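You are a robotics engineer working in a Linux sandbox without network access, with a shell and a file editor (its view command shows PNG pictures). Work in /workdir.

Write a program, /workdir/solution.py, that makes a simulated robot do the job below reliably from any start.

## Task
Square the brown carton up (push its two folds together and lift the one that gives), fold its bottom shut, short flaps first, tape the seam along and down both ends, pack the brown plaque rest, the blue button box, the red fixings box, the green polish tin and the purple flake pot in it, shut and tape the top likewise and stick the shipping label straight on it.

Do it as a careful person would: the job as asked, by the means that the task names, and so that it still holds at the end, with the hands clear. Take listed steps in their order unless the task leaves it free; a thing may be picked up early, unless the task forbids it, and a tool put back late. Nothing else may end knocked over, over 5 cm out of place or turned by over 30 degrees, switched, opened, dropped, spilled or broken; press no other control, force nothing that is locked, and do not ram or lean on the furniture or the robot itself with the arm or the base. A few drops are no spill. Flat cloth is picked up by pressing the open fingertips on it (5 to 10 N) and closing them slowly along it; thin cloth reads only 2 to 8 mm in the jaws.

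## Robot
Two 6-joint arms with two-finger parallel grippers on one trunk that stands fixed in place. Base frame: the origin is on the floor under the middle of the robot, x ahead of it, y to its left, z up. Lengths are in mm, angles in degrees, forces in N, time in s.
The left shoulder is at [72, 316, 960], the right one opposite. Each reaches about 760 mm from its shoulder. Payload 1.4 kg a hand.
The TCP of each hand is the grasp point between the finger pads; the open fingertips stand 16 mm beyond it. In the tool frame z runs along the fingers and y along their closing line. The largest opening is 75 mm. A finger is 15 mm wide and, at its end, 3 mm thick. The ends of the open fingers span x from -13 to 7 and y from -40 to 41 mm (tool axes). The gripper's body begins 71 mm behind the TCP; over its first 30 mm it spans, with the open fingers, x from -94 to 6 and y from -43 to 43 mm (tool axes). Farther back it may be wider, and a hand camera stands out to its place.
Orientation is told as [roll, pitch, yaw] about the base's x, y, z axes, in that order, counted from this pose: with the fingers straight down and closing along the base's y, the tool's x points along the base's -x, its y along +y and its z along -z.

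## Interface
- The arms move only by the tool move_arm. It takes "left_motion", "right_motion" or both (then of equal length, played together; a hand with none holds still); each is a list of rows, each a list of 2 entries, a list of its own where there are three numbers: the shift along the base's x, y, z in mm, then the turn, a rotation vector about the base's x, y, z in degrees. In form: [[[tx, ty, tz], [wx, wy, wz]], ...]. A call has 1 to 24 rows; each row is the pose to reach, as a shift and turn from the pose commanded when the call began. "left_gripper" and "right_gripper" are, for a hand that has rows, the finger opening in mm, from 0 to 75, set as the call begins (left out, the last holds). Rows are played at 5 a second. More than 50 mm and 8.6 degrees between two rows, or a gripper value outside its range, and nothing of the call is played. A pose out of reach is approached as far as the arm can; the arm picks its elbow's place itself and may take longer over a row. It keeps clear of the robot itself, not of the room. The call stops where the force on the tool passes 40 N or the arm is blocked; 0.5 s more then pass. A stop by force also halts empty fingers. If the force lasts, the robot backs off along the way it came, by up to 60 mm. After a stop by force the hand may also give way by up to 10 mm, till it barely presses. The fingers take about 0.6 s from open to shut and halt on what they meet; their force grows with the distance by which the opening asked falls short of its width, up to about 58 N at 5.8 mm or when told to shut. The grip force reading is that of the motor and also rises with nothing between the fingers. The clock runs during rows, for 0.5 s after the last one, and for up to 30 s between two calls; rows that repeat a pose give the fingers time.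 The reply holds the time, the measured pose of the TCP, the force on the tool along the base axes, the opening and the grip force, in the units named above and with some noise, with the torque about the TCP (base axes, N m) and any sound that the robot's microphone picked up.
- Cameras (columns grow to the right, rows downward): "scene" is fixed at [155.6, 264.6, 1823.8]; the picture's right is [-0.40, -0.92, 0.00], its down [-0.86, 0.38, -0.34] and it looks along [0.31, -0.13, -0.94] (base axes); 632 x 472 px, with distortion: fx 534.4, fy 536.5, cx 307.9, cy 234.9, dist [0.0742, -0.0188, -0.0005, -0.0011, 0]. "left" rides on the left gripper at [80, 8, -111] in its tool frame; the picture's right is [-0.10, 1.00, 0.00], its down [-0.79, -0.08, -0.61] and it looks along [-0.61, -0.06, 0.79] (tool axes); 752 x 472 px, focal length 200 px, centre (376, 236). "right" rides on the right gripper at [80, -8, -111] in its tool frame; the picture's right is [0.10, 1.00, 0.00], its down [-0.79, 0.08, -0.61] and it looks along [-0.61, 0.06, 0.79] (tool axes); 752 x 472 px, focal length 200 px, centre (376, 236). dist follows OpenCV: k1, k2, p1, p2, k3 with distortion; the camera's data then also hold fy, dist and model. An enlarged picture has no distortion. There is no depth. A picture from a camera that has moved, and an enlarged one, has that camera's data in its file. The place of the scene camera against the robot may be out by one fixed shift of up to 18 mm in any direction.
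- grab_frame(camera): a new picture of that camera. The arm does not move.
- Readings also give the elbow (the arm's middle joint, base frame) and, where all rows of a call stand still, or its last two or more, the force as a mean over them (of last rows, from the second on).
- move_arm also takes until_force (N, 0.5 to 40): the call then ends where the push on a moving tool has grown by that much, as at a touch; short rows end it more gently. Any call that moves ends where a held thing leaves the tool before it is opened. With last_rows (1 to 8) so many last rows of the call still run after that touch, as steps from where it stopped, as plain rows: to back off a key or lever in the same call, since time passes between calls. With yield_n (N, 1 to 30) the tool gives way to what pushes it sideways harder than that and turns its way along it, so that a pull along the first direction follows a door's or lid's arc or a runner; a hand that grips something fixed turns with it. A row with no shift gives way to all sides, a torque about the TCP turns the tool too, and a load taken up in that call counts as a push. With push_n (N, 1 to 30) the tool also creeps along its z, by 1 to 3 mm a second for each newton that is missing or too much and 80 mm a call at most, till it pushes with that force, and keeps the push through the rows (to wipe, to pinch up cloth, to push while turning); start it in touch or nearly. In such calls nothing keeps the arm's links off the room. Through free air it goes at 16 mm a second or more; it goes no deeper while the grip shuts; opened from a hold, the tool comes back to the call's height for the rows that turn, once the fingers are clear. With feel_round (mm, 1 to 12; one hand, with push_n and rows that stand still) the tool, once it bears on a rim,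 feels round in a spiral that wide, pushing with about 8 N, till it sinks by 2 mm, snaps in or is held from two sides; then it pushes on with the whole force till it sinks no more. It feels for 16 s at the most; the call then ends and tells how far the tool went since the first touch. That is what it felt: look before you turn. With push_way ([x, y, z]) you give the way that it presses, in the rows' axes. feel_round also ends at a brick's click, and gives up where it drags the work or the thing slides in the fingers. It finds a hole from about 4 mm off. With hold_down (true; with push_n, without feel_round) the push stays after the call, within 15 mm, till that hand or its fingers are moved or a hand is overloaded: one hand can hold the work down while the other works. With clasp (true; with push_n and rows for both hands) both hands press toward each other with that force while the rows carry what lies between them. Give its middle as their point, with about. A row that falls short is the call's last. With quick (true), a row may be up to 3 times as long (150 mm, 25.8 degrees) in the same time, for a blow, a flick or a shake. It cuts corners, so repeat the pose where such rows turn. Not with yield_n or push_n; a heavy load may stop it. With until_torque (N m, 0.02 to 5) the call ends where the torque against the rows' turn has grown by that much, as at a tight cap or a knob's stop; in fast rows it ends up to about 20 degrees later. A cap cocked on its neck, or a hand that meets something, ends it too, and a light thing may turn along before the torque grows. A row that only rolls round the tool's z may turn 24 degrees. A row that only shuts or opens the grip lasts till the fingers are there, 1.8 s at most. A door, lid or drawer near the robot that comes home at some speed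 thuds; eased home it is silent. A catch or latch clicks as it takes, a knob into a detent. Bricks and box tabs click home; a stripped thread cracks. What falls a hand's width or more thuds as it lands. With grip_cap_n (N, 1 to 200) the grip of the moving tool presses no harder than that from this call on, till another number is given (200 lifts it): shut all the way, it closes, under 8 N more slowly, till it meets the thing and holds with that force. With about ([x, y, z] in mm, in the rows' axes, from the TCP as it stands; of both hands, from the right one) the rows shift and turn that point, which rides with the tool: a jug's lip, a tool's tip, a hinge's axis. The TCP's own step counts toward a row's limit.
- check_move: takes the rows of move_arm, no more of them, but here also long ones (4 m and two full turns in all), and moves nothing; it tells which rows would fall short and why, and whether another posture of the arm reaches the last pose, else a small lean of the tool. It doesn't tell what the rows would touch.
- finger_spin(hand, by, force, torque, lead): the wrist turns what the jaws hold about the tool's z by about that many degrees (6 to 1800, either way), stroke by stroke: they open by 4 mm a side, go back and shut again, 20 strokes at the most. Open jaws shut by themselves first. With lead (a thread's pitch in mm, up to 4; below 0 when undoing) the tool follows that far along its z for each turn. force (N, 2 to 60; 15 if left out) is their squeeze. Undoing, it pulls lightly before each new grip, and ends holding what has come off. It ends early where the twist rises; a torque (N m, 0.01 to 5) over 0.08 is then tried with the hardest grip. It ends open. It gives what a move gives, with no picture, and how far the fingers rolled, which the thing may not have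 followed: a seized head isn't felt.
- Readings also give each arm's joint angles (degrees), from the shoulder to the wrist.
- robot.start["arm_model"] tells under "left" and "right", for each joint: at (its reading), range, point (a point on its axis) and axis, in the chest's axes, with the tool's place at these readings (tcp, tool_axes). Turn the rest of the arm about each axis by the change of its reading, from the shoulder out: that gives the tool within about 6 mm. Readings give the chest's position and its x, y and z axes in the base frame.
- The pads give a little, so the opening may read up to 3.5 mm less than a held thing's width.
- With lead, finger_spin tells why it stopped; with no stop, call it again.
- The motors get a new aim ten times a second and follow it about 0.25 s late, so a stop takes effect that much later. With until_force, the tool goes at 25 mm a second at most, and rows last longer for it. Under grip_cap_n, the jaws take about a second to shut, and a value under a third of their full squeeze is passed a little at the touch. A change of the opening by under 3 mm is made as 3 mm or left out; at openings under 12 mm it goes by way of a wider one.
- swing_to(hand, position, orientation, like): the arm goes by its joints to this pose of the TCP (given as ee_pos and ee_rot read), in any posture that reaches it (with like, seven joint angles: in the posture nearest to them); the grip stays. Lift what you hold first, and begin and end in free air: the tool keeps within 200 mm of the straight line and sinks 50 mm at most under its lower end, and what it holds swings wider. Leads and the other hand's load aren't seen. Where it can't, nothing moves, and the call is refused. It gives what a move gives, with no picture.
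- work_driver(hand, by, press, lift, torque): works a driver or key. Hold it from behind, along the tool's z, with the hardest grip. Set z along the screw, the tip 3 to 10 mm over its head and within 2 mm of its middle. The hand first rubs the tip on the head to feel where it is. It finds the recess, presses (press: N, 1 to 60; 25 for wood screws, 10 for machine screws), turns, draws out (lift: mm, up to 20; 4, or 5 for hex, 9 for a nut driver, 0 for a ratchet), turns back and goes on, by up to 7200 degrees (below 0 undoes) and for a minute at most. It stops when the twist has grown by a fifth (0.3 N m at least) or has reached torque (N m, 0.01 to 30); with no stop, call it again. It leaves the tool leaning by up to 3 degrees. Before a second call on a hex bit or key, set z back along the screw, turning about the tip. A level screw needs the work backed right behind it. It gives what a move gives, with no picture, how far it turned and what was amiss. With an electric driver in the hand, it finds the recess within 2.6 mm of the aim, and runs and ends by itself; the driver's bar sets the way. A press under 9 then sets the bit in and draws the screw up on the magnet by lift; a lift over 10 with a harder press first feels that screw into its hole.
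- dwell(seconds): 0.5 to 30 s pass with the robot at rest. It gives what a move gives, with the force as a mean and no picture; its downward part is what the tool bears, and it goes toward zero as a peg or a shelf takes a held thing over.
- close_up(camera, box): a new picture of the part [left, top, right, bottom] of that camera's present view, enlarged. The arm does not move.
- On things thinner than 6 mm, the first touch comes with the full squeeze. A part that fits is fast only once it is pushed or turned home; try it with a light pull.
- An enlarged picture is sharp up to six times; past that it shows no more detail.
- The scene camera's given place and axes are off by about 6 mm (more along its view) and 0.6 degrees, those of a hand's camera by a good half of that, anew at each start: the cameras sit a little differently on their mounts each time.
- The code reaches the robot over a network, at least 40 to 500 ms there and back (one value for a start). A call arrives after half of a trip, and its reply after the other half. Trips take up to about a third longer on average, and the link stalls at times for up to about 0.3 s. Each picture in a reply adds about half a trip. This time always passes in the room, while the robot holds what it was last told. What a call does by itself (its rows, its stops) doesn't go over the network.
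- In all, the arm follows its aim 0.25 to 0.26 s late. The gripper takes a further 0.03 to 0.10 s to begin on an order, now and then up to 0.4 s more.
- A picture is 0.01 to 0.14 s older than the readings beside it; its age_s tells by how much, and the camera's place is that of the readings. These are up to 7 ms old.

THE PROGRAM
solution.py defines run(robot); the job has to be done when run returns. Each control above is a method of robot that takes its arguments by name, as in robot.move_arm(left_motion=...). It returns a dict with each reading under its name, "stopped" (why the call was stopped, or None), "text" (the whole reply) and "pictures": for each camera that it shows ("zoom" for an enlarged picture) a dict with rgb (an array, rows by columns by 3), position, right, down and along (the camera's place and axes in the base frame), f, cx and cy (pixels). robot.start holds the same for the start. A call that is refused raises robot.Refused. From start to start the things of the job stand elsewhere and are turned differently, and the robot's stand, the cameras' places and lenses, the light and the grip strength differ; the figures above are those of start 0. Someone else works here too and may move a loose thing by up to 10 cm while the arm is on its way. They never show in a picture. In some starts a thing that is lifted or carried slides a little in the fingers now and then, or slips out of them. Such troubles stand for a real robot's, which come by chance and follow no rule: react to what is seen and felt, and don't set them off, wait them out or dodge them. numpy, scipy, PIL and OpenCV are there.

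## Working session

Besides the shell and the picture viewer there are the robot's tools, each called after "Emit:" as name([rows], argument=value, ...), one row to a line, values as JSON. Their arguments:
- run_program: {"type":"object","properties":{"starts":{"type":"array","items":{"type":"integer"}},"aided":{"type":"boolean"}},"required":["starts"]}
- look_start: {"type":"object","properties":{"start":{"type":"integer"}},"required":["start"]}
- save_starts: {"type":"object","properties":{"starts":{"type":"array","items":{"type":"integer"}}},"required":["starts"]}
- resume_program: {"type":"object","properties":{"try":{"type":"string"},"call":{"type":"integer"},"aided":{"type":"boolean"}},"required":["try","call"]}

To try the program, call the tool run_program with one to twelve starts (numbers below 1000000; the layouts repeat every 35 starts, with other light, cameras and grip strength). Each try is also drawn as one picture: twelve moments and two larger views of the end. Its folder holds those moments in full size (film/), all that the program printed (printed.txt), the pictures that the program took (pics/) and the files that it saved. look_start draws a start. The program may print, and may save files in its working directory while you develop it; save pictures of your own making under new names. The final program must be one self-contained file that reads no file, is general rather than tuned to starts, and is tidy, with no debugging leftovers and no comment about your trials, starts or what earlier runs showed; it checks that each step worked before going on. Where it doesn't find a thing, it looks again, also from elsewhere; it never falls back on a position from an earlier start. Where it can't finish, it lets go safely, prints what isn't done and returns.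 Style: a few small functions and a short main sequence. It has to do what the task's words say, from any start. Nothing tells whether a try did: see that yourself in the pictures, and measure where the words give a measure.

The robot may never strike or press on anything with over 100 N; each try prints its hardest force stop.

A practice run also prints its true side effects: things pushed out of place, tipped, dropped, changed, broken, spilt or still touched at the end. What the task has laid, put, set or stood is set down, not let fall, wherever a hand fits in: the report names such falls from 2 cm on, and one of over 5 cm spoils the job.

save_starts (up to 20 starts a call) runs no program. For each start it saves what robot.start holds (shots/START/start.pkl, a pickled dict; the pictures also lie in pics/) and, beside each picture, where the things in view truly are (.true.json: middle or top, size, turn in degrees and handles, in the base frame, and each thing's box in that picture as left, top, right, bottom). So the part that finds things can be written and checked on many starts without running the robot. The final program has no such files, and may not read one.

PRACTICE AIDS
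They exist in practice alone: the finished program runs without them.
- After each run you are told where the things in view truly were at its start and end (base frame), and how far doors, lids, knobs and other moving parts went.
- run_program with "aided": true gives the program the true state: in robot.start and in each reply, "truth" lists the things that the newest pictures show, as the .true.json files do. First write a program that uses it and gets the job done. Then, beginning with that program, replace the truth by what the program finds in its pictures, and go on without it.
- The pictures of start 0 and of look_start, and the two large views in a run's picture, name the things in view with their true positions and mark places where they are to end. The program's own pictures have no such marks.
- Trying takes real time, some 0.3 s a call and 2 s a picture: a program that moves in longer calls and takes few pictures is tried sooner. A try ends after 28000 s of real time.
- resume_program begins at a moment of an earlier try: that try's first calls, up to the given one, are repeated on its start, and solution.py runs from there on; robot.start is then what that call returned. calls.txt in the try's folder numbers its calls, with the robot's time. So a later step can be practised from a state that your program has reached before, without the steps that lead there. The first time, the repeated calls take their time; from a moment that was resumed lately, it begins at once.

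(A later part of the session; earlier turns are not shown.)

View /workdir/view/m1.png

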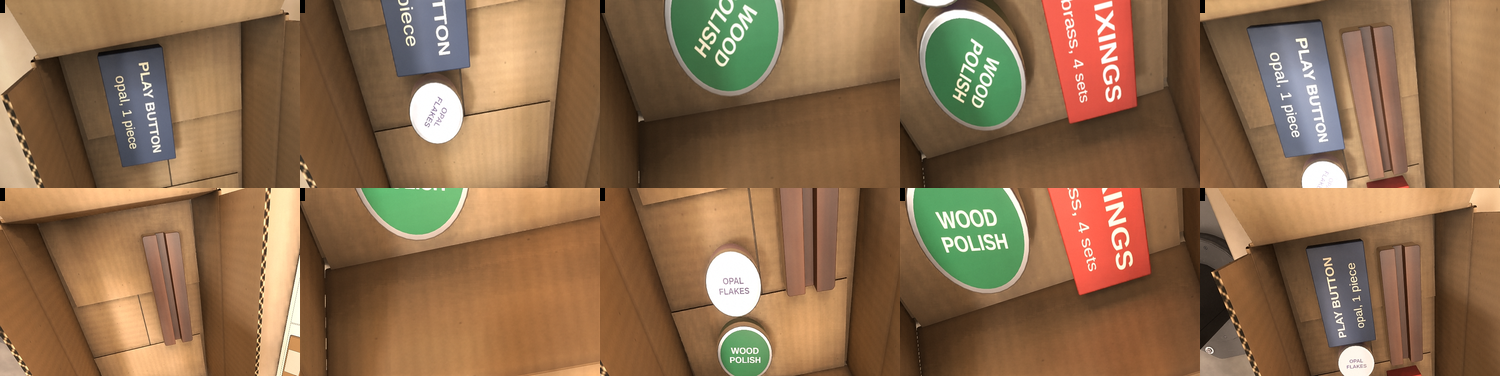

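```bash
cd /workdir; wc -l dev/src/*; cat dev/src/5_pack*
```

```text
  459 dev/src/1_core.py
  141 dev/src/2_calib.py
  225 dev/src/3_vision.py
  453 dev/src/4_steps.py
  194 dev/src/5_pack.py
   33 dev/src/9_main.py
 1505 total
# ---------------------------------------------------------------- packing

PAD, GRIP_HEIGHT = 8 * Z, 15
SPREAD = {angle: standing(UPRIGHT, (angle, 0)) for angle in (-35, -40)}
# Each thing's place in the carton, with the tilt and lean at which the hand fits in there.
BERTHS = dict(zip(ITEMS, [(40, 30, 0, 12), (-24, 55, -7, 0), (38, -76, 38, 8), (-24, -80, 40, 0), (-24, -24, 12, 0)]))


def spread_flaps(rig, bench):
    """Bends the short flaps outward to let a hand in."""
    def flap(hand, angle, up=0):
        point = (0, SIDE[hand] * (LENGTH / 2 - 4 + 55 * sin(angle)), UPRIGHT + DEPTH + 55 * cos(angle) + up)
        return bench.carton.aim(point, finger(hand, 10))

    for _ in range(3):
        with rig.backing_off():
            rig.both(flap, [(-45, 80), (-45,)], grip=0)
            rig.both(flap, [(0,), (30,), (60,), (90,)], step=20, rest=10)
            rig.both(flap, [(30, 10), (30, 90)])
        if see_carton(rig, bench, {0: standing(UPRIGHT), **SPREAD}) < 0:
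            return
    raise Failed("the short flaps do not stay spread")


def from_shoulder(place):
    """The place's distance and direction from the left arm's foot."""
    return np.hypot(place.x - 60, place.y - 300), np.degrees(np.arctan2(place.y - 300, place.x - 60))


def floor_under(bench, item, place):
    return BOARD * bench.order.covers(place, 200 + item.width, 320 + item.width)


def grasp_for(rig, bench, item, place):
    """A grasp within reach and clear of the carton, tilted as nearly as may be as for packing: tilt and aim."""
    yaws = place.yaw + vec(0, 180) if item.outline is rectangle else from_shoulder(place)[1] + vec(0, -30, 30, -60, -90)
    bulges = vec((-95, 45, -60), (-95, -45, -60), (100, 20, -130), (100, -10, -130)) - PAD
    height = floor_under(bench, item, place) + GRIP_HEIGHT
    for tilt in sorted(range(-6, 52, 3), key=lambda tilt: abs(tilt - BERTHS[item][2])):
        for lean in (0, 7, -7):
            for yaw in yaws:
                aim = Aim(place.at(z=height + abs(lean) / 3), pointing(yaw, tilt, lean), at=PAD)
                if rig.room("left", aim) > 1 and (aim.point + bulges @ aim.axes.T)[:, 1].min() > bench.carton.y + 185:
                    return tilt, aim


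def draw_nearer(rig, item, place):
    """Hooks a fingertip over the far edge of the thing, near one end, and rakes it toward the arm."""
    def hook(back, up, force=ZERO):
        lean = np.interp(distance + beyond - back, (600, 700, 745), (28, 48, 66))
        return hitch.aim((beyond - back, 0, BOARD + item.height + up), pointing(90, 0, -lean), force)

    hitch = min((place.moved(end * .25 * item.length) for end in (1, -1)), key=from_shoulder)
    distance, direction = from_shoulder(hitch)
    hitch, way = hitch._replace(yaw=direction), np.interp(distance, (520, 700), (60, 130))
    beyond = 11 + next(x for x in range(item.length) if not place.covers(hitch.moved(x), item.length, item.width))
    rig.move([hook(30, 120), hook(0, 20)], grip=0)
    rig.move([hook(0, -4, -Z), hook(10, -4, vec(-2, 0, -2)), hook(way, -6, vec(-2, 0, -2)), hook(way, 10)], step=8)
    rig.move([hook(way, 100)])
    return Place(*(place.at() - way * hitch.axes[:, 0])[:2], place.yaw)


def above_item(place):
    distance, direction = from_shoulder(place)
    return Aim(place.at(z=30), pointing(direction, np.interp(distance, (300, 720), (0, 50))), at=vec(20, 0, 200))


def take_item(rig, bench, item):
    """Grips the thing and gives the hand's tilt."""
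    def shape_at(place):
        return item.shape(floor_under(bench, item, place))

    opening, carton = min(item.width + 24, 75), corners_of(SPREAD, bench.carton)
    for attempt in range(8):
        place = bench.items[item] = home_in(rig, "left", opening, item.name, shape_at, above_item, bench.items[item],
                                            twist=item.twist, clutter=carton)
        grasp = grasp_for(rig, bench, item, place)
        if not grasp:
            bench.items[item] = draw_nearer(rig, item, place)
            continue
        tilt, aim = grasp
        rig.move([aim.shifted(190 * Z), aim.shifted(65 * Z)], rest=1)
        if attempt < 3 and not still_there(rig, "left", shape_at(place), place):
            rig.move([aim.shifted(190 * Z)])
            continue
        rig.move([aim], step=9, rest=1)
        if rig.take("left", Load(aim, item.width), 15):
            return tilt
        rig.grip("left", 75)
        rig.move(rig.shifted("left", 190 * Z))
    raise Failed(f"the {item.name} cannot be gripped")


def put_item(rig, carton, item, taken_at):
    """Lowers the thing to its berth. Taken at another tilt, it lands on one end and swivels flat in the fingers."""
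    def inside(up, slant=0, share=1):
        shift = item.length / 2 * vec(0, np.sign(slant) * (cos(slant) - 1), sin(abs(slant)))
        return carton.aim(vec(share * x, y, 2 * CARD + GRIP_HEIGHT + up) + shift, pointing(-90, tilt, lean), at=PAD)

    x, y, tilt, lean = BERTHS[item]
    rig.move(rig.shifted("left", 30 * Z, 210 * Z))
    rig.swing(left=inside(215, taken_at - tilt, .5))
    rig.move([inside(110, 0, .5), inside(25, taken_at - tilt)], step=30)
    rig.move([inside(0, share * (taken_at - tilt)) for share in (1, .5, 0)], step=8, rest=1)
    rig.grip("left", item.width + 9)
    rig.move([inside(45), inside(110, 0, .5), inside(225, 0, .5)], step=30)


def shows_inside(rig, bench, item):
    """Whether the thing is seen in the carton, below where the hand let it go."""
    place, score, _ = glimpse(rig, {"packed": item.shape(2 * CARD)}, bench.items[item], ["left"], 60, item.twist)[1]
    return score > FAINT and bench.carton.covers(place, WIDTH, LENGTH)


def pack_item(rig, bench, item):
    tilt = 0
    for _ in range(5):
        with rig.backing_off():
            if not rig.holds("left"):
                tilt = take_item(rig, bench, item)
            try:
                put_item(rig, bench.carton, item, tilt)
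            finally:
                bench.items[item] = Place(*rig.where("left")[:2], bench.items[item].yaw)
        packed = not rig.holds("left") and shows_inside(rig, bench, item)
        see_carton(rig, bench, SPREAD)
        if packed:
            return
    raise Failed(f"the {item.name} cannot be packed")


def pack(rig, bench):
    bring(rig, bench, UPRIGHT, standing(UPRIGHT), bench.packing)
    spread_flaps(rig, bench)
    for item in sorted(ITEMS, key=lambda item: from_shoulder(bench.items[item])):
        pack_item(rig, bench, item)


# ---------------------------------------------------------------- the label

TOP = UPRIGHT + DEPTH + 4


def take_label(rig, bench):
    """Pinches the label's free end, rising as that tilts in the fingers, and peels it off the feeder."""
    def at_end(place, x=-70, z=110):
        return place.aim((x, 0, LABEL_HEIGHT + z), pointing(-90, 0, 57))

    shape, place = label_shape(LABEL_HEIGHT), bench.label
    rig.swing(right=at_end(place))
    for height in (4, 0, 8):
        place = home_in(rig, "right", 36, "label", lambda _: shape, at_end, place)
        with rig.backing_off():
            rig.move(right=[at_end(place, -90, 50), at_end(place, -78, height)], rest=1)
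            rig.move(right=[at_end(place, -42, height)], step=10, rest=1)
            rig.move(right=[at_end(place, -40, height + 5)], grip=12, rest=2)
            rig.move(right=[at_end(place, -39, 11)], grip=0, rest=4)
            rig.move(right=[at_end(place, x, z) for x, z in ((-38, 35), (-30, 60), (-40, 100))], step=6)
        rig.move(right=[at_end(place, -60, 140)], step=10, grip=0, rest=1)
        if glimpse(rig, {"on the feeder": shape}, place, ["right"], 115, 15)[1].score < UNMISTAKABLE:
            return
    raise Failed("the label cannot be taken off its feeder")


def stick_label(rig, goal):
    """Lays the hanging label down from its far end, holds it while the fingers leave, and dabs it on."""
    def hang(x, z):
        return goal.aim((x, 0, TOP + z), pointing(-90, 0, 65))

    def dab(x, z=2, force=6, y=0):
        return goal.aim((x, y, TOP + z), finger("left", 50), -force * Z)

    rig.move([dab(40, 60, 0, 110)], rig.shifted("right", 30 * Z) + [hang(-35, 150), hang(-35, 90)], rest=1)
    rig.move(right=[hang(-33, 65), hang(-33, 45), hang(-37, 25), hang(-41, 10)], step=6)
    rig.move([dab(20, 30, 0), dab(20)], step=15, rest=2)
    rig.move(right=[hang(-41, 14)], grip=12, rest=3)
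    rig.move(right=[hang(-75, 20)], step=6)
    rig.move(right=[hang(-120, 60)])
    for last, x in ((20, -5), (-5, -28), (-28, -48), (-48, 45)):
        rig.move([dab(last, 22, 0), dab(x, 22, 0), dab(x)], step=15, rest=1)
    rig.move([dab(45, 25, 0), dab(40, 60, 0, 110)])


def label(rig, bench):
    take_label(rig, bench)
    bench.carton = locate(rig, "carton", {"taped": taped(UPRIGHT)}, bench.carton, ["scene", "left"])[1]
    goal = bench.carton.moved(38, 0, 90)
    with rig.backing_off():
        stick_label(rig, goal)
    stand_back(rig, bench.spot.y)
    if not locate(rig, "label", {"stuck on": label_shape(TOP)}, goal, reach=30)[1].near(goal, 25, 8):
        raise Failed("the label does not lie straight on the carton")
```

```bash
cd /workdir; cat dev/src/1_core* dev/src/9_main*
```

```text
"""Erects, tapes, packs and labels a carton with two light arms.

Units are mm, degrees and N. Places are in the base frame, with heights counted from the table top.
"""
from collections import namedtuple
from contextlib import contextmanager, suppress
from functools import cached_property

import cv2
import numpy as np
from scipy.optimize import least_squares
from scipy.sparse import coo_matrix
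from scipy.sparse.csgraph import connected_components
from scipy.spatial.transform import Rotation

X, Y, Z = np.eye(3)
ZERO = np.zeros(3)
SIDE = {"left": 1, "right": -1}
CAMERAS = ("scene", *SIDE)
DOWN = np.diag([-1.0, 1.0, -1.0])
TIP, TIP_EDGE = 16 * Z, 16 * Z + 7 * X
MOST_ROWS = 24


class Failed(Exception):
    """A step did not work."""


class Stopped(Failed):
    """An arm ran into something."""


# ---------------------------------------------------------------- geometry

def vec(*values):
    return np.array(values, float)


def unit(v):
    return v / np.linalg.norm(v, axis=-1, keepdims=True)


def cos(angle):
    return np.cos(np.radians(angle))


def sin(angle):
    return np.sin(np.radians(angle))


def turn(rotation_vector):
    return Rotation.from_rotvec(rotation_vector, degrees=True).as_matrix()


def turn_of(matrix):
    return Rotation.from_matrix(matrix).as_rotvec(degrees=True)


def wrap(angle, period=360):
    return (angle + period / 2) % period - period / 2


class Place(namedtuple("Place", "x y yaw")):
    """Where a thing stands on the table."""

    @property
    def axes(self):
        return turn(self.yaw * Z)

    def at(self, x=0, y=0, z=0):
        return vec(self.x, self.y, 0) + self.axes @ vec(x, y, z)

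    def local(self, points):
        return (points - self.at()) @ self.axes

    def outer(self, points):
        return points @ self.axes.T + self.at()

    def moved(self, x=0, y=0, yaw=0):
        return Place(*self.at(x, y)[:2], self.yaw + yaw)

    def aim(self, point, axes, force=ZERO, at=TIP):
        return Aim(self.at(*point), self.axes @ axes, self.axes @ force, at)

    def near(self, other, distance, angle=180):
        return np.linalg.norm(self.at() - other.at()) <= distance and abs(wrap(self.yaw - other.yaw)) <= angle

    def covers(self, other, length, width):
        """Whether the other place lies in a rectangle round this one."""
        x, y, _ = self.local(other.at())
        return abs(x) < length / 2 and abs(y) < width / 2


# ---------------------------------------------------------------- arm model

WRIST_TO_TCP = vec(44, 0, 166.3)
SHOULDER, UPPER_ARM, FOREARM, WRIST, ELBOW_BEND = 20, 264, 252.25, 74, 13.765
JOINT_LOW, JOINT_HIGH = vec(-146, -86, 25, -86, 5, -116), vec(171, 116, 173, 86, 175, 116)
JOINT_ROOM = vec(2, 2, 19, 3, 4, 3), vec(2, 2, 2, 3, 4, 3)
JOINT_STIFFNESS = vec(110, 110, 110, 17, 17, 14) * np.radians(1000)


class Aim(namedtuple("Aim", "point axes force at", defaults=(ZERO, TIP))):
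    """The tool's point `at` is to be at `point` and to push there with `force`."""

    def shifted(self, shift):
        return self._replace(point=self.point + shift)


Load = namedtuple("Load", "home width weight middle", defaults=(0, ZERO))


def pointing(yaw=0, tilt=0, lean=0):
    """Tool axes: the fingers tilt from straight down toward `yaw`, and lean to the left of that."""
    return turn(yaw * Z) @ turn(lean * X) @ turn(-tilt * Y) @ DOWN


def chain(hand, q):
    """TCP, tool axes, and a point and the direction of each joint's axis."""
    s = SIDE[hand]
    out = vec(cos(q[0]), -s * sin(q[0]), 0)
    across = vec(-out[1], out[0], 0)
    pitch = q[1] + q[2] + q[3]
    links = [vec(60, 300 * s, 960), SHOULDER * out]
    for length, angle in ((UPPER_ARM, q[1]), (FOREARM, q[1] + q[2] - ELBOW_BEND), (WRIST, pitch), (0, 0)):
        links.append(length * (out * sin(angle) + Z * cos(angle)))
    points = np.cumsum(links, axis=0)
    normal, ahead = out * cos(pitch) - Z * sin(pitch), out * sin(pitch) + Z * cos(pitch)
    z = ahead * sin(q[4]) - s * across * cos(q[4])
    y = across * sin(q[4]) + s * ahead * cos(q[4])
    c, r = cos(q[5]), -s * sin(q[5])
    tool = np.column_stack([c * normal + r * y, c * y - r * normal, z])
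    directions = np.array([-s * Z, across, across, across, -s * normal, -s * z])
    return points[-1] + tool @ WRIST_TO_TCP, tool, points, directions


def forward(hand, q):
    return chain(hand, q)[:2]


def inverse(hand, tcp, tool):
    """The joint angles, elbow up, that give this pose."""
    s = SIDE[hand]
    wrist = tcp - tool @ WRIST_TO_TCP - vec(60, 300 * s, 960)
    azimuth = np.degrees(np.arctan2(wrist[1], wrist[0]))
    pitch, lean, roll = Rotation.from_matrix(turn(-azimuth * Z) @ tool).as_euler("YXZ", degrees=True)
    pitch = wrap(pitch - 150) + 150
    out, up = np.hypot(*wrist[:2]) - SHOULDER - WRIST * sin(pitch), wrist[2] - WRIST * cos(pitch)
    elbow = (out ** 2 + up ** 2 - UPPER_ARM ** 2 - FOREARM ** 2) / (2 * UPPER_ARM * FOREARM)
    elbow = np.degrees(np.arccos(np.clip(elbow, -1, 1)))
    lift = np.degrees(np.arctan2(out, up) - np.arctan2(FOREARM * sin(elbow), UPPER_ARM + FOREARM * cos(elbow)))
    elbow += ELBOW_BEND
    return vec(-s * azimuth, lift, elbow, pitch - lift - elbow, 90 - s * lean, -s * roll)


def torques(hand, q, force, at):
    tcp, tool, points, directions = chain(hand, q)
    return (np.cross(tcp + tool @ at - points, force) * directions).sum(1)


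def sag(hand, q):
    """Play and bending of the joints under the hand's weight."""
    lever = torques(hand, q, -Z, vec(-44, 0, -130))
    return vec(0, 0, 0, .2, .3, 0) * np.tanh(lever / 15) + vec(0, .3, .2, 0, 0, 0) * lever / 300


# ---------------------------------------------------------------- cameras

class View:
    """A picture with its camera's data."""
    joints, opening = None, 0

    def __init__(self, camera, picture):
        self.camera, self.rgb = camera, np.asarray(picture["rgb"], np.uint8)
        self.focal = vec(picture["f"], picture.get("fy", picture["f"]))
        self.centre = vec(picture["cx"], picture["cy"]) - .5
        self.lens = vec(*picture.get("dist", [0] * 5))
        self.size = vec(*self.rgb.shape[1::-1])
        self.eye = vec(*picture["position"])
        self.axes = Rotation.from_matrix(np.column_stack([picture[k] for k in ("right", "down", "along")])).as_matrix()

    def pixels(self, points):
        d = (points - self.eye) @ self.axes
        depth = np.maximum(d[..., 2], 1e-3)
        x, y = d[..., 0] / depth, d[..., 1] / depth
        if self.lens.any():
            k1, k2, p1, p2, k3 = self.lens
            r = np.minimum(x * x + y * y, 1.5)
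            gain = 1 + r * (k1 + r * (k2 + r * k3))
            x, y = x * gain + 2 * p1 * x * y + p2 * (r + 2 * x * x), y * gain + 2 * p2 * x * y + p1 * (r + 2 * y * y)
        return np.clip(np.stack([x, y], -1) * self.focal + self.centre, -1e4, 1e4).astype(np.float32)

    @cached_property
    def edges(self):
        """Direction (as a doubled angle) and local distinctness of edges."""
        tones = blurred(np.sqrt(np.float32(self.rgb)), 1)
        down, right = np.gradient(tones - .6 * tones.mean(2, keepdims=True), axis=(0, 1))
        energy = (right ** 2 + down ** 2).sum(2)
        field = np.dstack([(right ** 2 - down ** 2).sum(2), 2 * (right * down).sum(2)])
        return field / (blurred(energy, 3) + 4 * np.median(energy) + 1e-4)[..., None]

    def blank(self, points):
        """Greys out the part of the picture that a thing with these corners takes up."""
        self.rgb = cv2.fillConvexPoly(self.rgb.copy(), cv2.convexHull(np.int32(self.pixels(points))), (128, 128, 128))

    def shows(self, pixels):
        """Which pixels lie in the picture and are not hidden by the camera's own hand."""
        u, v = pixels[..., 0], pixels[..., 1]
        shown = (u >= 1) & (v >= 1) & (u <= self.size[0] - 2) & (v <= self.size[1] - 2)
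        if self.camera in SIDE:
            x, y = abs(u - self.centre[0]) / self.focal[0] - self.opening / 290, (v - self.centre[1]) / self.focal[1]
            shown &= (y < -.15) | (x > .17 + .7 * y) | (x < -.02) & (y < .33)
        return shown


def blurred(image, sigma):
    return cv2.GaussianBlur(image, (0, 0), max(sigma, .7))


def sample(image, pixels):
    return cv2.remap(image, pixels, None, cv2.INTER_LINEAR, borderMode=cv2.BORDER_REPLICATE)


# ---------------------------------------------------------------- the robot, with its errors taken out

class Rig:
    """Moves the hands to true aims: it allows for joint offsets and sag, and pushes by the joints' stiffness."""

    def __init__(self, robot):
        self.robot, self.reply, self.heard = robot, robot.start, ""
        self.table = 740 * Z
        self.errors = {"left": np.zeros(12), "right": np.zeros(12), "scene": np.zeros(6)}
        self.load = {}
        self.wide = {camera: View(camera, picture) for camera, picture in robot.start["pictures"].items()}
        self.mount = {}
        for hand in SIDE:
            tcp, tool = self.read_pose(hand)
            self.mount[hand] = tool.T @ (self.wide[hand].eye - tcp), tool.T @ self.wide[hand].axes
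        self.joints, self.sent, self.aim, self.adrift = {}, {}, {}, set()
        self.take_over()

    def call(self, control, **arguments):
        try:
            reply = getattr(self.robot, control)(**arguments)
        except self.robot.Refused as refusal:
            raise Stopped(f"{control} was refused: {refusal}")
        if "left_ee_pos" in reply:
            self.reply = reply
        self.heard += " ".join(line for line in reply.get("text", "").split("\n") if "heard" in line)
        return reply

    def listen(self):
        """The sounds since this was last asked."""
        heard, self.heard = self.heard, ""
        return heard

    def read_pose(self, hand):
        tool = Rotation.from_euler("xyz", self.reply[hand + "_ee_rot"], degrees=True).as_matrix() @ DOWN
        return vec(*self.reply[hand + "_ee_pos"]), tool

    def read_joints(self, hand):
        return np.delete(self.reply[hand + "_joint angles"], 2)

    def width(self, hand):
        return self.reply[hand + "_width"]

    def holds(self, hand):
        return hand in self.load and abs(self.width(hand) - self.load[hand].width) < 7

    def true_pose(self, hand, q):
        tcp, tool = forward(hand, q + self.errors[hand][:6] + sag(hand, q))
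        return tcp - self.table, tool

    def where(self, hand, at=TIP):
        tcp, tool = self.true_pose(hand, self.read_joints(hand))
        return tcp + tool @ at

    def lag(self, hand):
        return self.aim[hand].point - self.where(hand, self.aim[hand].at)

    def span(self):
        return np.linalg.norm(self.where("left") - self.where("right"))

    def posture(self, hand, q):
        tcp, tool = self.true_pose(hand, q)
        return Aim(tcp + tool @ TIP, tool)

    def take_over(self):
        """Goes on from where the arms are."""
        for hand in SIDE:
            self.joints[hand], self.sent[hand] = self.read_joints(hand), self.read_pose(hand)
            self.aim[hand] = self.posture(hand, self.joints[hand])
            self.adrift.add(hand)

    def room(self, hand, aim):
        """How far the joints stay from their limits at this aim."""
        q = inverse(hand, aim.point + self.table - aim.axes @ aim.at, aim.axes) - self.errors[hand][:6]
        return min((q - JOINT_LOW - JOINT_ROOM[0]).min(), (JOINT_HIGH - JOINT_ROOM[1] - q).min())

    def solve(self, hand, aim):
        """The joint command for an aim. Out of reach, the tool leans and the point is kept."""
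        point, offset = aim.point + self.table, self.errors[hand][:6]
        low, high = JOINT_LOW + JOINT_ROOM[0] + offset, JOINT_HIGH - JOINT_ROOM[1] + offset

        def miss(q):
            tcp, tool = forward(hand, q)
            return np.r_[tcp + tool @ aim.at - point, .3 * turn_of(tool @ aim.axes.T)]

        q = inverse(hand, point - aim.axes @ aim.at, aim.axes)
        if (q < low).any() or (q > high).any():
            q = least_squares(miss, np.clip(q, low + 1, high - 1), bounds=(low, high), ftol=1e-4).x
        torque = torques(hand, q, aim.force, aim.at)
        if self.holds(hand):
            torque += torques(hand, q, self.load[hand].weight * Z, self.load[hand].middle)
        return np.clip(q - offset - sag(hand, q) + torque / JOINT_STIFFNESS, JOINT_LOW, JOINT_HIGH)

    def play(self, paths, grip=None, rest=0, **options):
        """Runs through lists of joint commands, of one length for both hands."""
        rows = {hand: [] for hand in paths}
        for goals in zip(*paths.values()):
            count = 1
            while True:
                leg = {hand: [forward(hand, q) for q in np.linspace(self.joints[hand], goal, count + 1)]
                       for hand, goal in zip(paths, goals)}
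                longest = max(stride(a, b, 44, 8) for poses in leg.values() for a, b in zip(poses, poses[1:]))
                if longest <= 1:
                    break
                count = int(np.ceil(count * longest))
            for hand, goal in zip(paths, goals):
                rows[hand] += leg[hand][1:]
                self.joints[hand] = goal
        rows = {hand: poses + poses[-1:] * rest for hand, poses in rows.items()}
        for first in range(0, max(map(len, rows.values())), MOST_ROWS):
            arguments = dict(options)
            for hand in rows:
                (tcp, tool), part = self.sent[hand], rows[hand][first:first + MOST_ROWS]
                arguments[hand + "_motion"] = [[(p - tcp).tolist(), turn_of(r @ tool.T).tolist()] for p, r in part]
                if grip is not None and first == 0:
                    arguments[hand + "_gripper"] = float(grip)
                self.sent[hand] = part[-1]
            self.check(self.call("move_arm", **arguments))

    def check(self, reply):
        if reply["stopped"] or "out of reach" in reply["text"] and not self.adrift:
            self.take_over()
            raise Stopped(reply["stopped"] or "a pose is out of reach")

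    def move(self, left=(), right=(), step=40, **options):
        """Moves along straight lines through each hand's aims, by at most `step` a row."""
        ways = {hand: way for hand, way in zip(SIDE, (left, right)) if way}
        paths = {hand: [] for hand in ways}
        for i in range(max(map(len, ways.values()))):
            legs = {}
            for hand, way in ways.items():
                old, new = self.aim[hand], way[min(i, len(way) - 1)]
                legs[hand] = old.shifted(old.axes @ (new.at - old.at)), new
                self.aim[hand] = new
            count = max(1, int(np.ceil(max(stride(*leg, step, 7) for leg in legs.values()))))
            for hand, leg in legs.items():
                paths[hand] += [self.solve(hand, between(*leg, (k + 1) / count)) for k in range(count)]
        self.play(paths, **options)

    def both(self, aim, stages, **options):
        """Moves both hands through aim(hand, *stage)."""
        self.move(*([aim(hand, *stage) for stage in stages] for hand in SIDE), **options)

    def swing(self, grip=None, rest=0, **aims):
        """Goes through free air by the joints."""
        self.aim.update(aims)
        self.play({hand: [self.solve(hand, aim)] for hand, aim in aims.items()}, grip, rest)
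        for hand in sorted(self.adrift.intersection(aims)):
            self.settle(hand)

    def grip(self, hand, opening, force=200):
        self.load.pop(hand, None)
        self.move(**{hand: [self.aim[hand]]}, grip=min(opening, 75), grip_cap_n=force, rest=4)

    def take(self, hand, load, force=200):
        """Shuts the fingers and tells whether they hold the load."""
        self.grip(hand, 0, force)
        self.load[hand] = load
        return self.holds(hand)

    def put_back(self, hand):
        """Sets down what the hand holds, along an arc that lays it level if its heavy end has sunk."""
        if self.holds(hand):
            home, width, _, middle = self.load[hand]
            arc = (200, .7), (110, .55), (60, .2), (25, .05), (2, 0)
            way = [home.shifted(up * Z + share * home.axes @ middle) for up, share in arc]
            self.swing(**{hand: way[0]})
            self.move(**{hand: way[1:]}, step=12)
            del self.load[hand]
            self.move(**{hand: [home]}, rest=1)
            self.grip(hand, width + 33)
            self.move(**{hand: [home.shifted(170 * Z)]})

    def wait(self, seconds):
        self.call("dwell", seconds=seconds)

    def shifted(self, hand, *shifts):
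        return [self.aim[hand].shifted(shift)._replace(force=ZERO) for shift in shifts]

    def settle(self, hand):
        """After a stop, makes the commanded pose known again by an absolute move on the spot."""
        self.adrift.remove(hand)
        tcp, tool = self.sent[hand] = forward(hand, self.joints[hand])
        angles = Rotation.from_matrix(tool @ DOWN).as_euler("xyz", degrees=True)
        self.check(self.call("swing_to", hand=hand, position=tcp.tolist(), orientation=angles.tolist(),
                             like=np.insert(self.joints[hand], 2, 0).tolist()))

    @contextmanager
    def backing_off(self):
        """Where an arm is stopped, both hands draw back, so that the step can be tried again."""
        try:
            yield
        except Stopped as stop:
            print(f"Backing off: {stop}")
            self.draw_back()

    def draw_back(self):
        for hand in reversed(SIDE):
            self.aim[hand] = self.posture(hand, self.read_joints(hand))
            back, up = -50 * self.aim[hand].axes[:, 2], max(200 - self.aim[hand].point[2], 100 * self.holds(hand))
            self.move(**{hand: self.shifted(hand, back, back + up * Z)})

    def camera_pose(self, camera, q, errors):
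        if camera == "scene":
            return self.wide[camera].eye + errors[:3] - self.table, turn(errors[3:]) @ self.wide[camera].axes
        tcp, tool = forward(camera, q + errors[:6] + sag(camera, q))
        eye, frame = self.mount[camera]
        return tcp + tool @ (eye + errors[6:9]) - self.table, tool @ turn(errors[9:]) @ frame

    def look(self, camera, points=None):
        """A new picture, enlarged to the part that holds these points."""
        q = self.read_joints(camera) if camera in SIDE else None
        eye, frame = self.camera_pose(camera, q, self.errors[camera])
        if points is None:
            view = View(camera, self.call("grab_frame", camera=camera)["pictures"][camera])
        else:
            wide, d = self.wide[camera], (points - eye) @ frame
            pixels = np.clip(d[:, :2] / np.maximum(d[:, 2:], 1) * wide.focal + wide.centre, 0, wide.size)
            half = wide.size * np.clip((np.ptp(pixels, axis=0) / wide.size).max(), 1 / 6, .98) / 2
            middle = np.clip((pixels.min(0) + pixels.max(0)) / 2, half, wide.size - half)
            box = np.r_[middle - half, middle + half].astype(int).tolist()
            view = View(camera, self.call("close_up", camera=camera, box=box)["pictures"]["zoom"])
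        view.eye, view.axes, view.joints, view.opening = eye, frame, q, self.reply.get(camera + "_width", 0)
        return view


def stride(a, b, distance, angle):
    """How many steps of this distance and angle lie between two poses."""
    return max(np.linalg.norm(b[0] - a[0]) / distance, np.linalg.norm(turn_of(b[1] @ a[1].T)) / angle)


def between(a, b, share):
    return Aim(a.point + share * (b.point - a.point), turn(share * turn_of(b.axes @ a.axes.T)) @ a.axes,
               a.force + share * (b.force - a.force), b.at)


# ---------------------------------------------------------------- the job

STEPS = [("square the carton up", square_up),
         ("stand it bottom up", stand_bottom_up),
         ("shut and tape its bottom", shut_bottom),
         ("stand it upright", stand_upright),
         ("pack it", pack),
         ("shut and tape its top", shut_top),
         ("label it", label)]


def let_go(rig):
    """Leaves the work: what is held is set down, and the hands go clear."""
    with suppress(Failed):
        rig.draw_back()
    for hand in SIDE:
        with suppress(Failed):
            rig.put_back(hand)
    with suppress(Failed):
        stand_back(rig)


def run(robot):
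    rig, to_do = Rig(robot), list(STEPS)
    try:
        bench = take_stock(rig)
        while to_do:
            to_do[0][1](rig, bench)
            del to_do[0]
        print("The carton is packed, taped and labelled.")
    except Failed as failure:
        print(f"Giving up: {failure}. Not done: {', '.join(name for name, _ in to_do)}.")
        let_go(rig)
```

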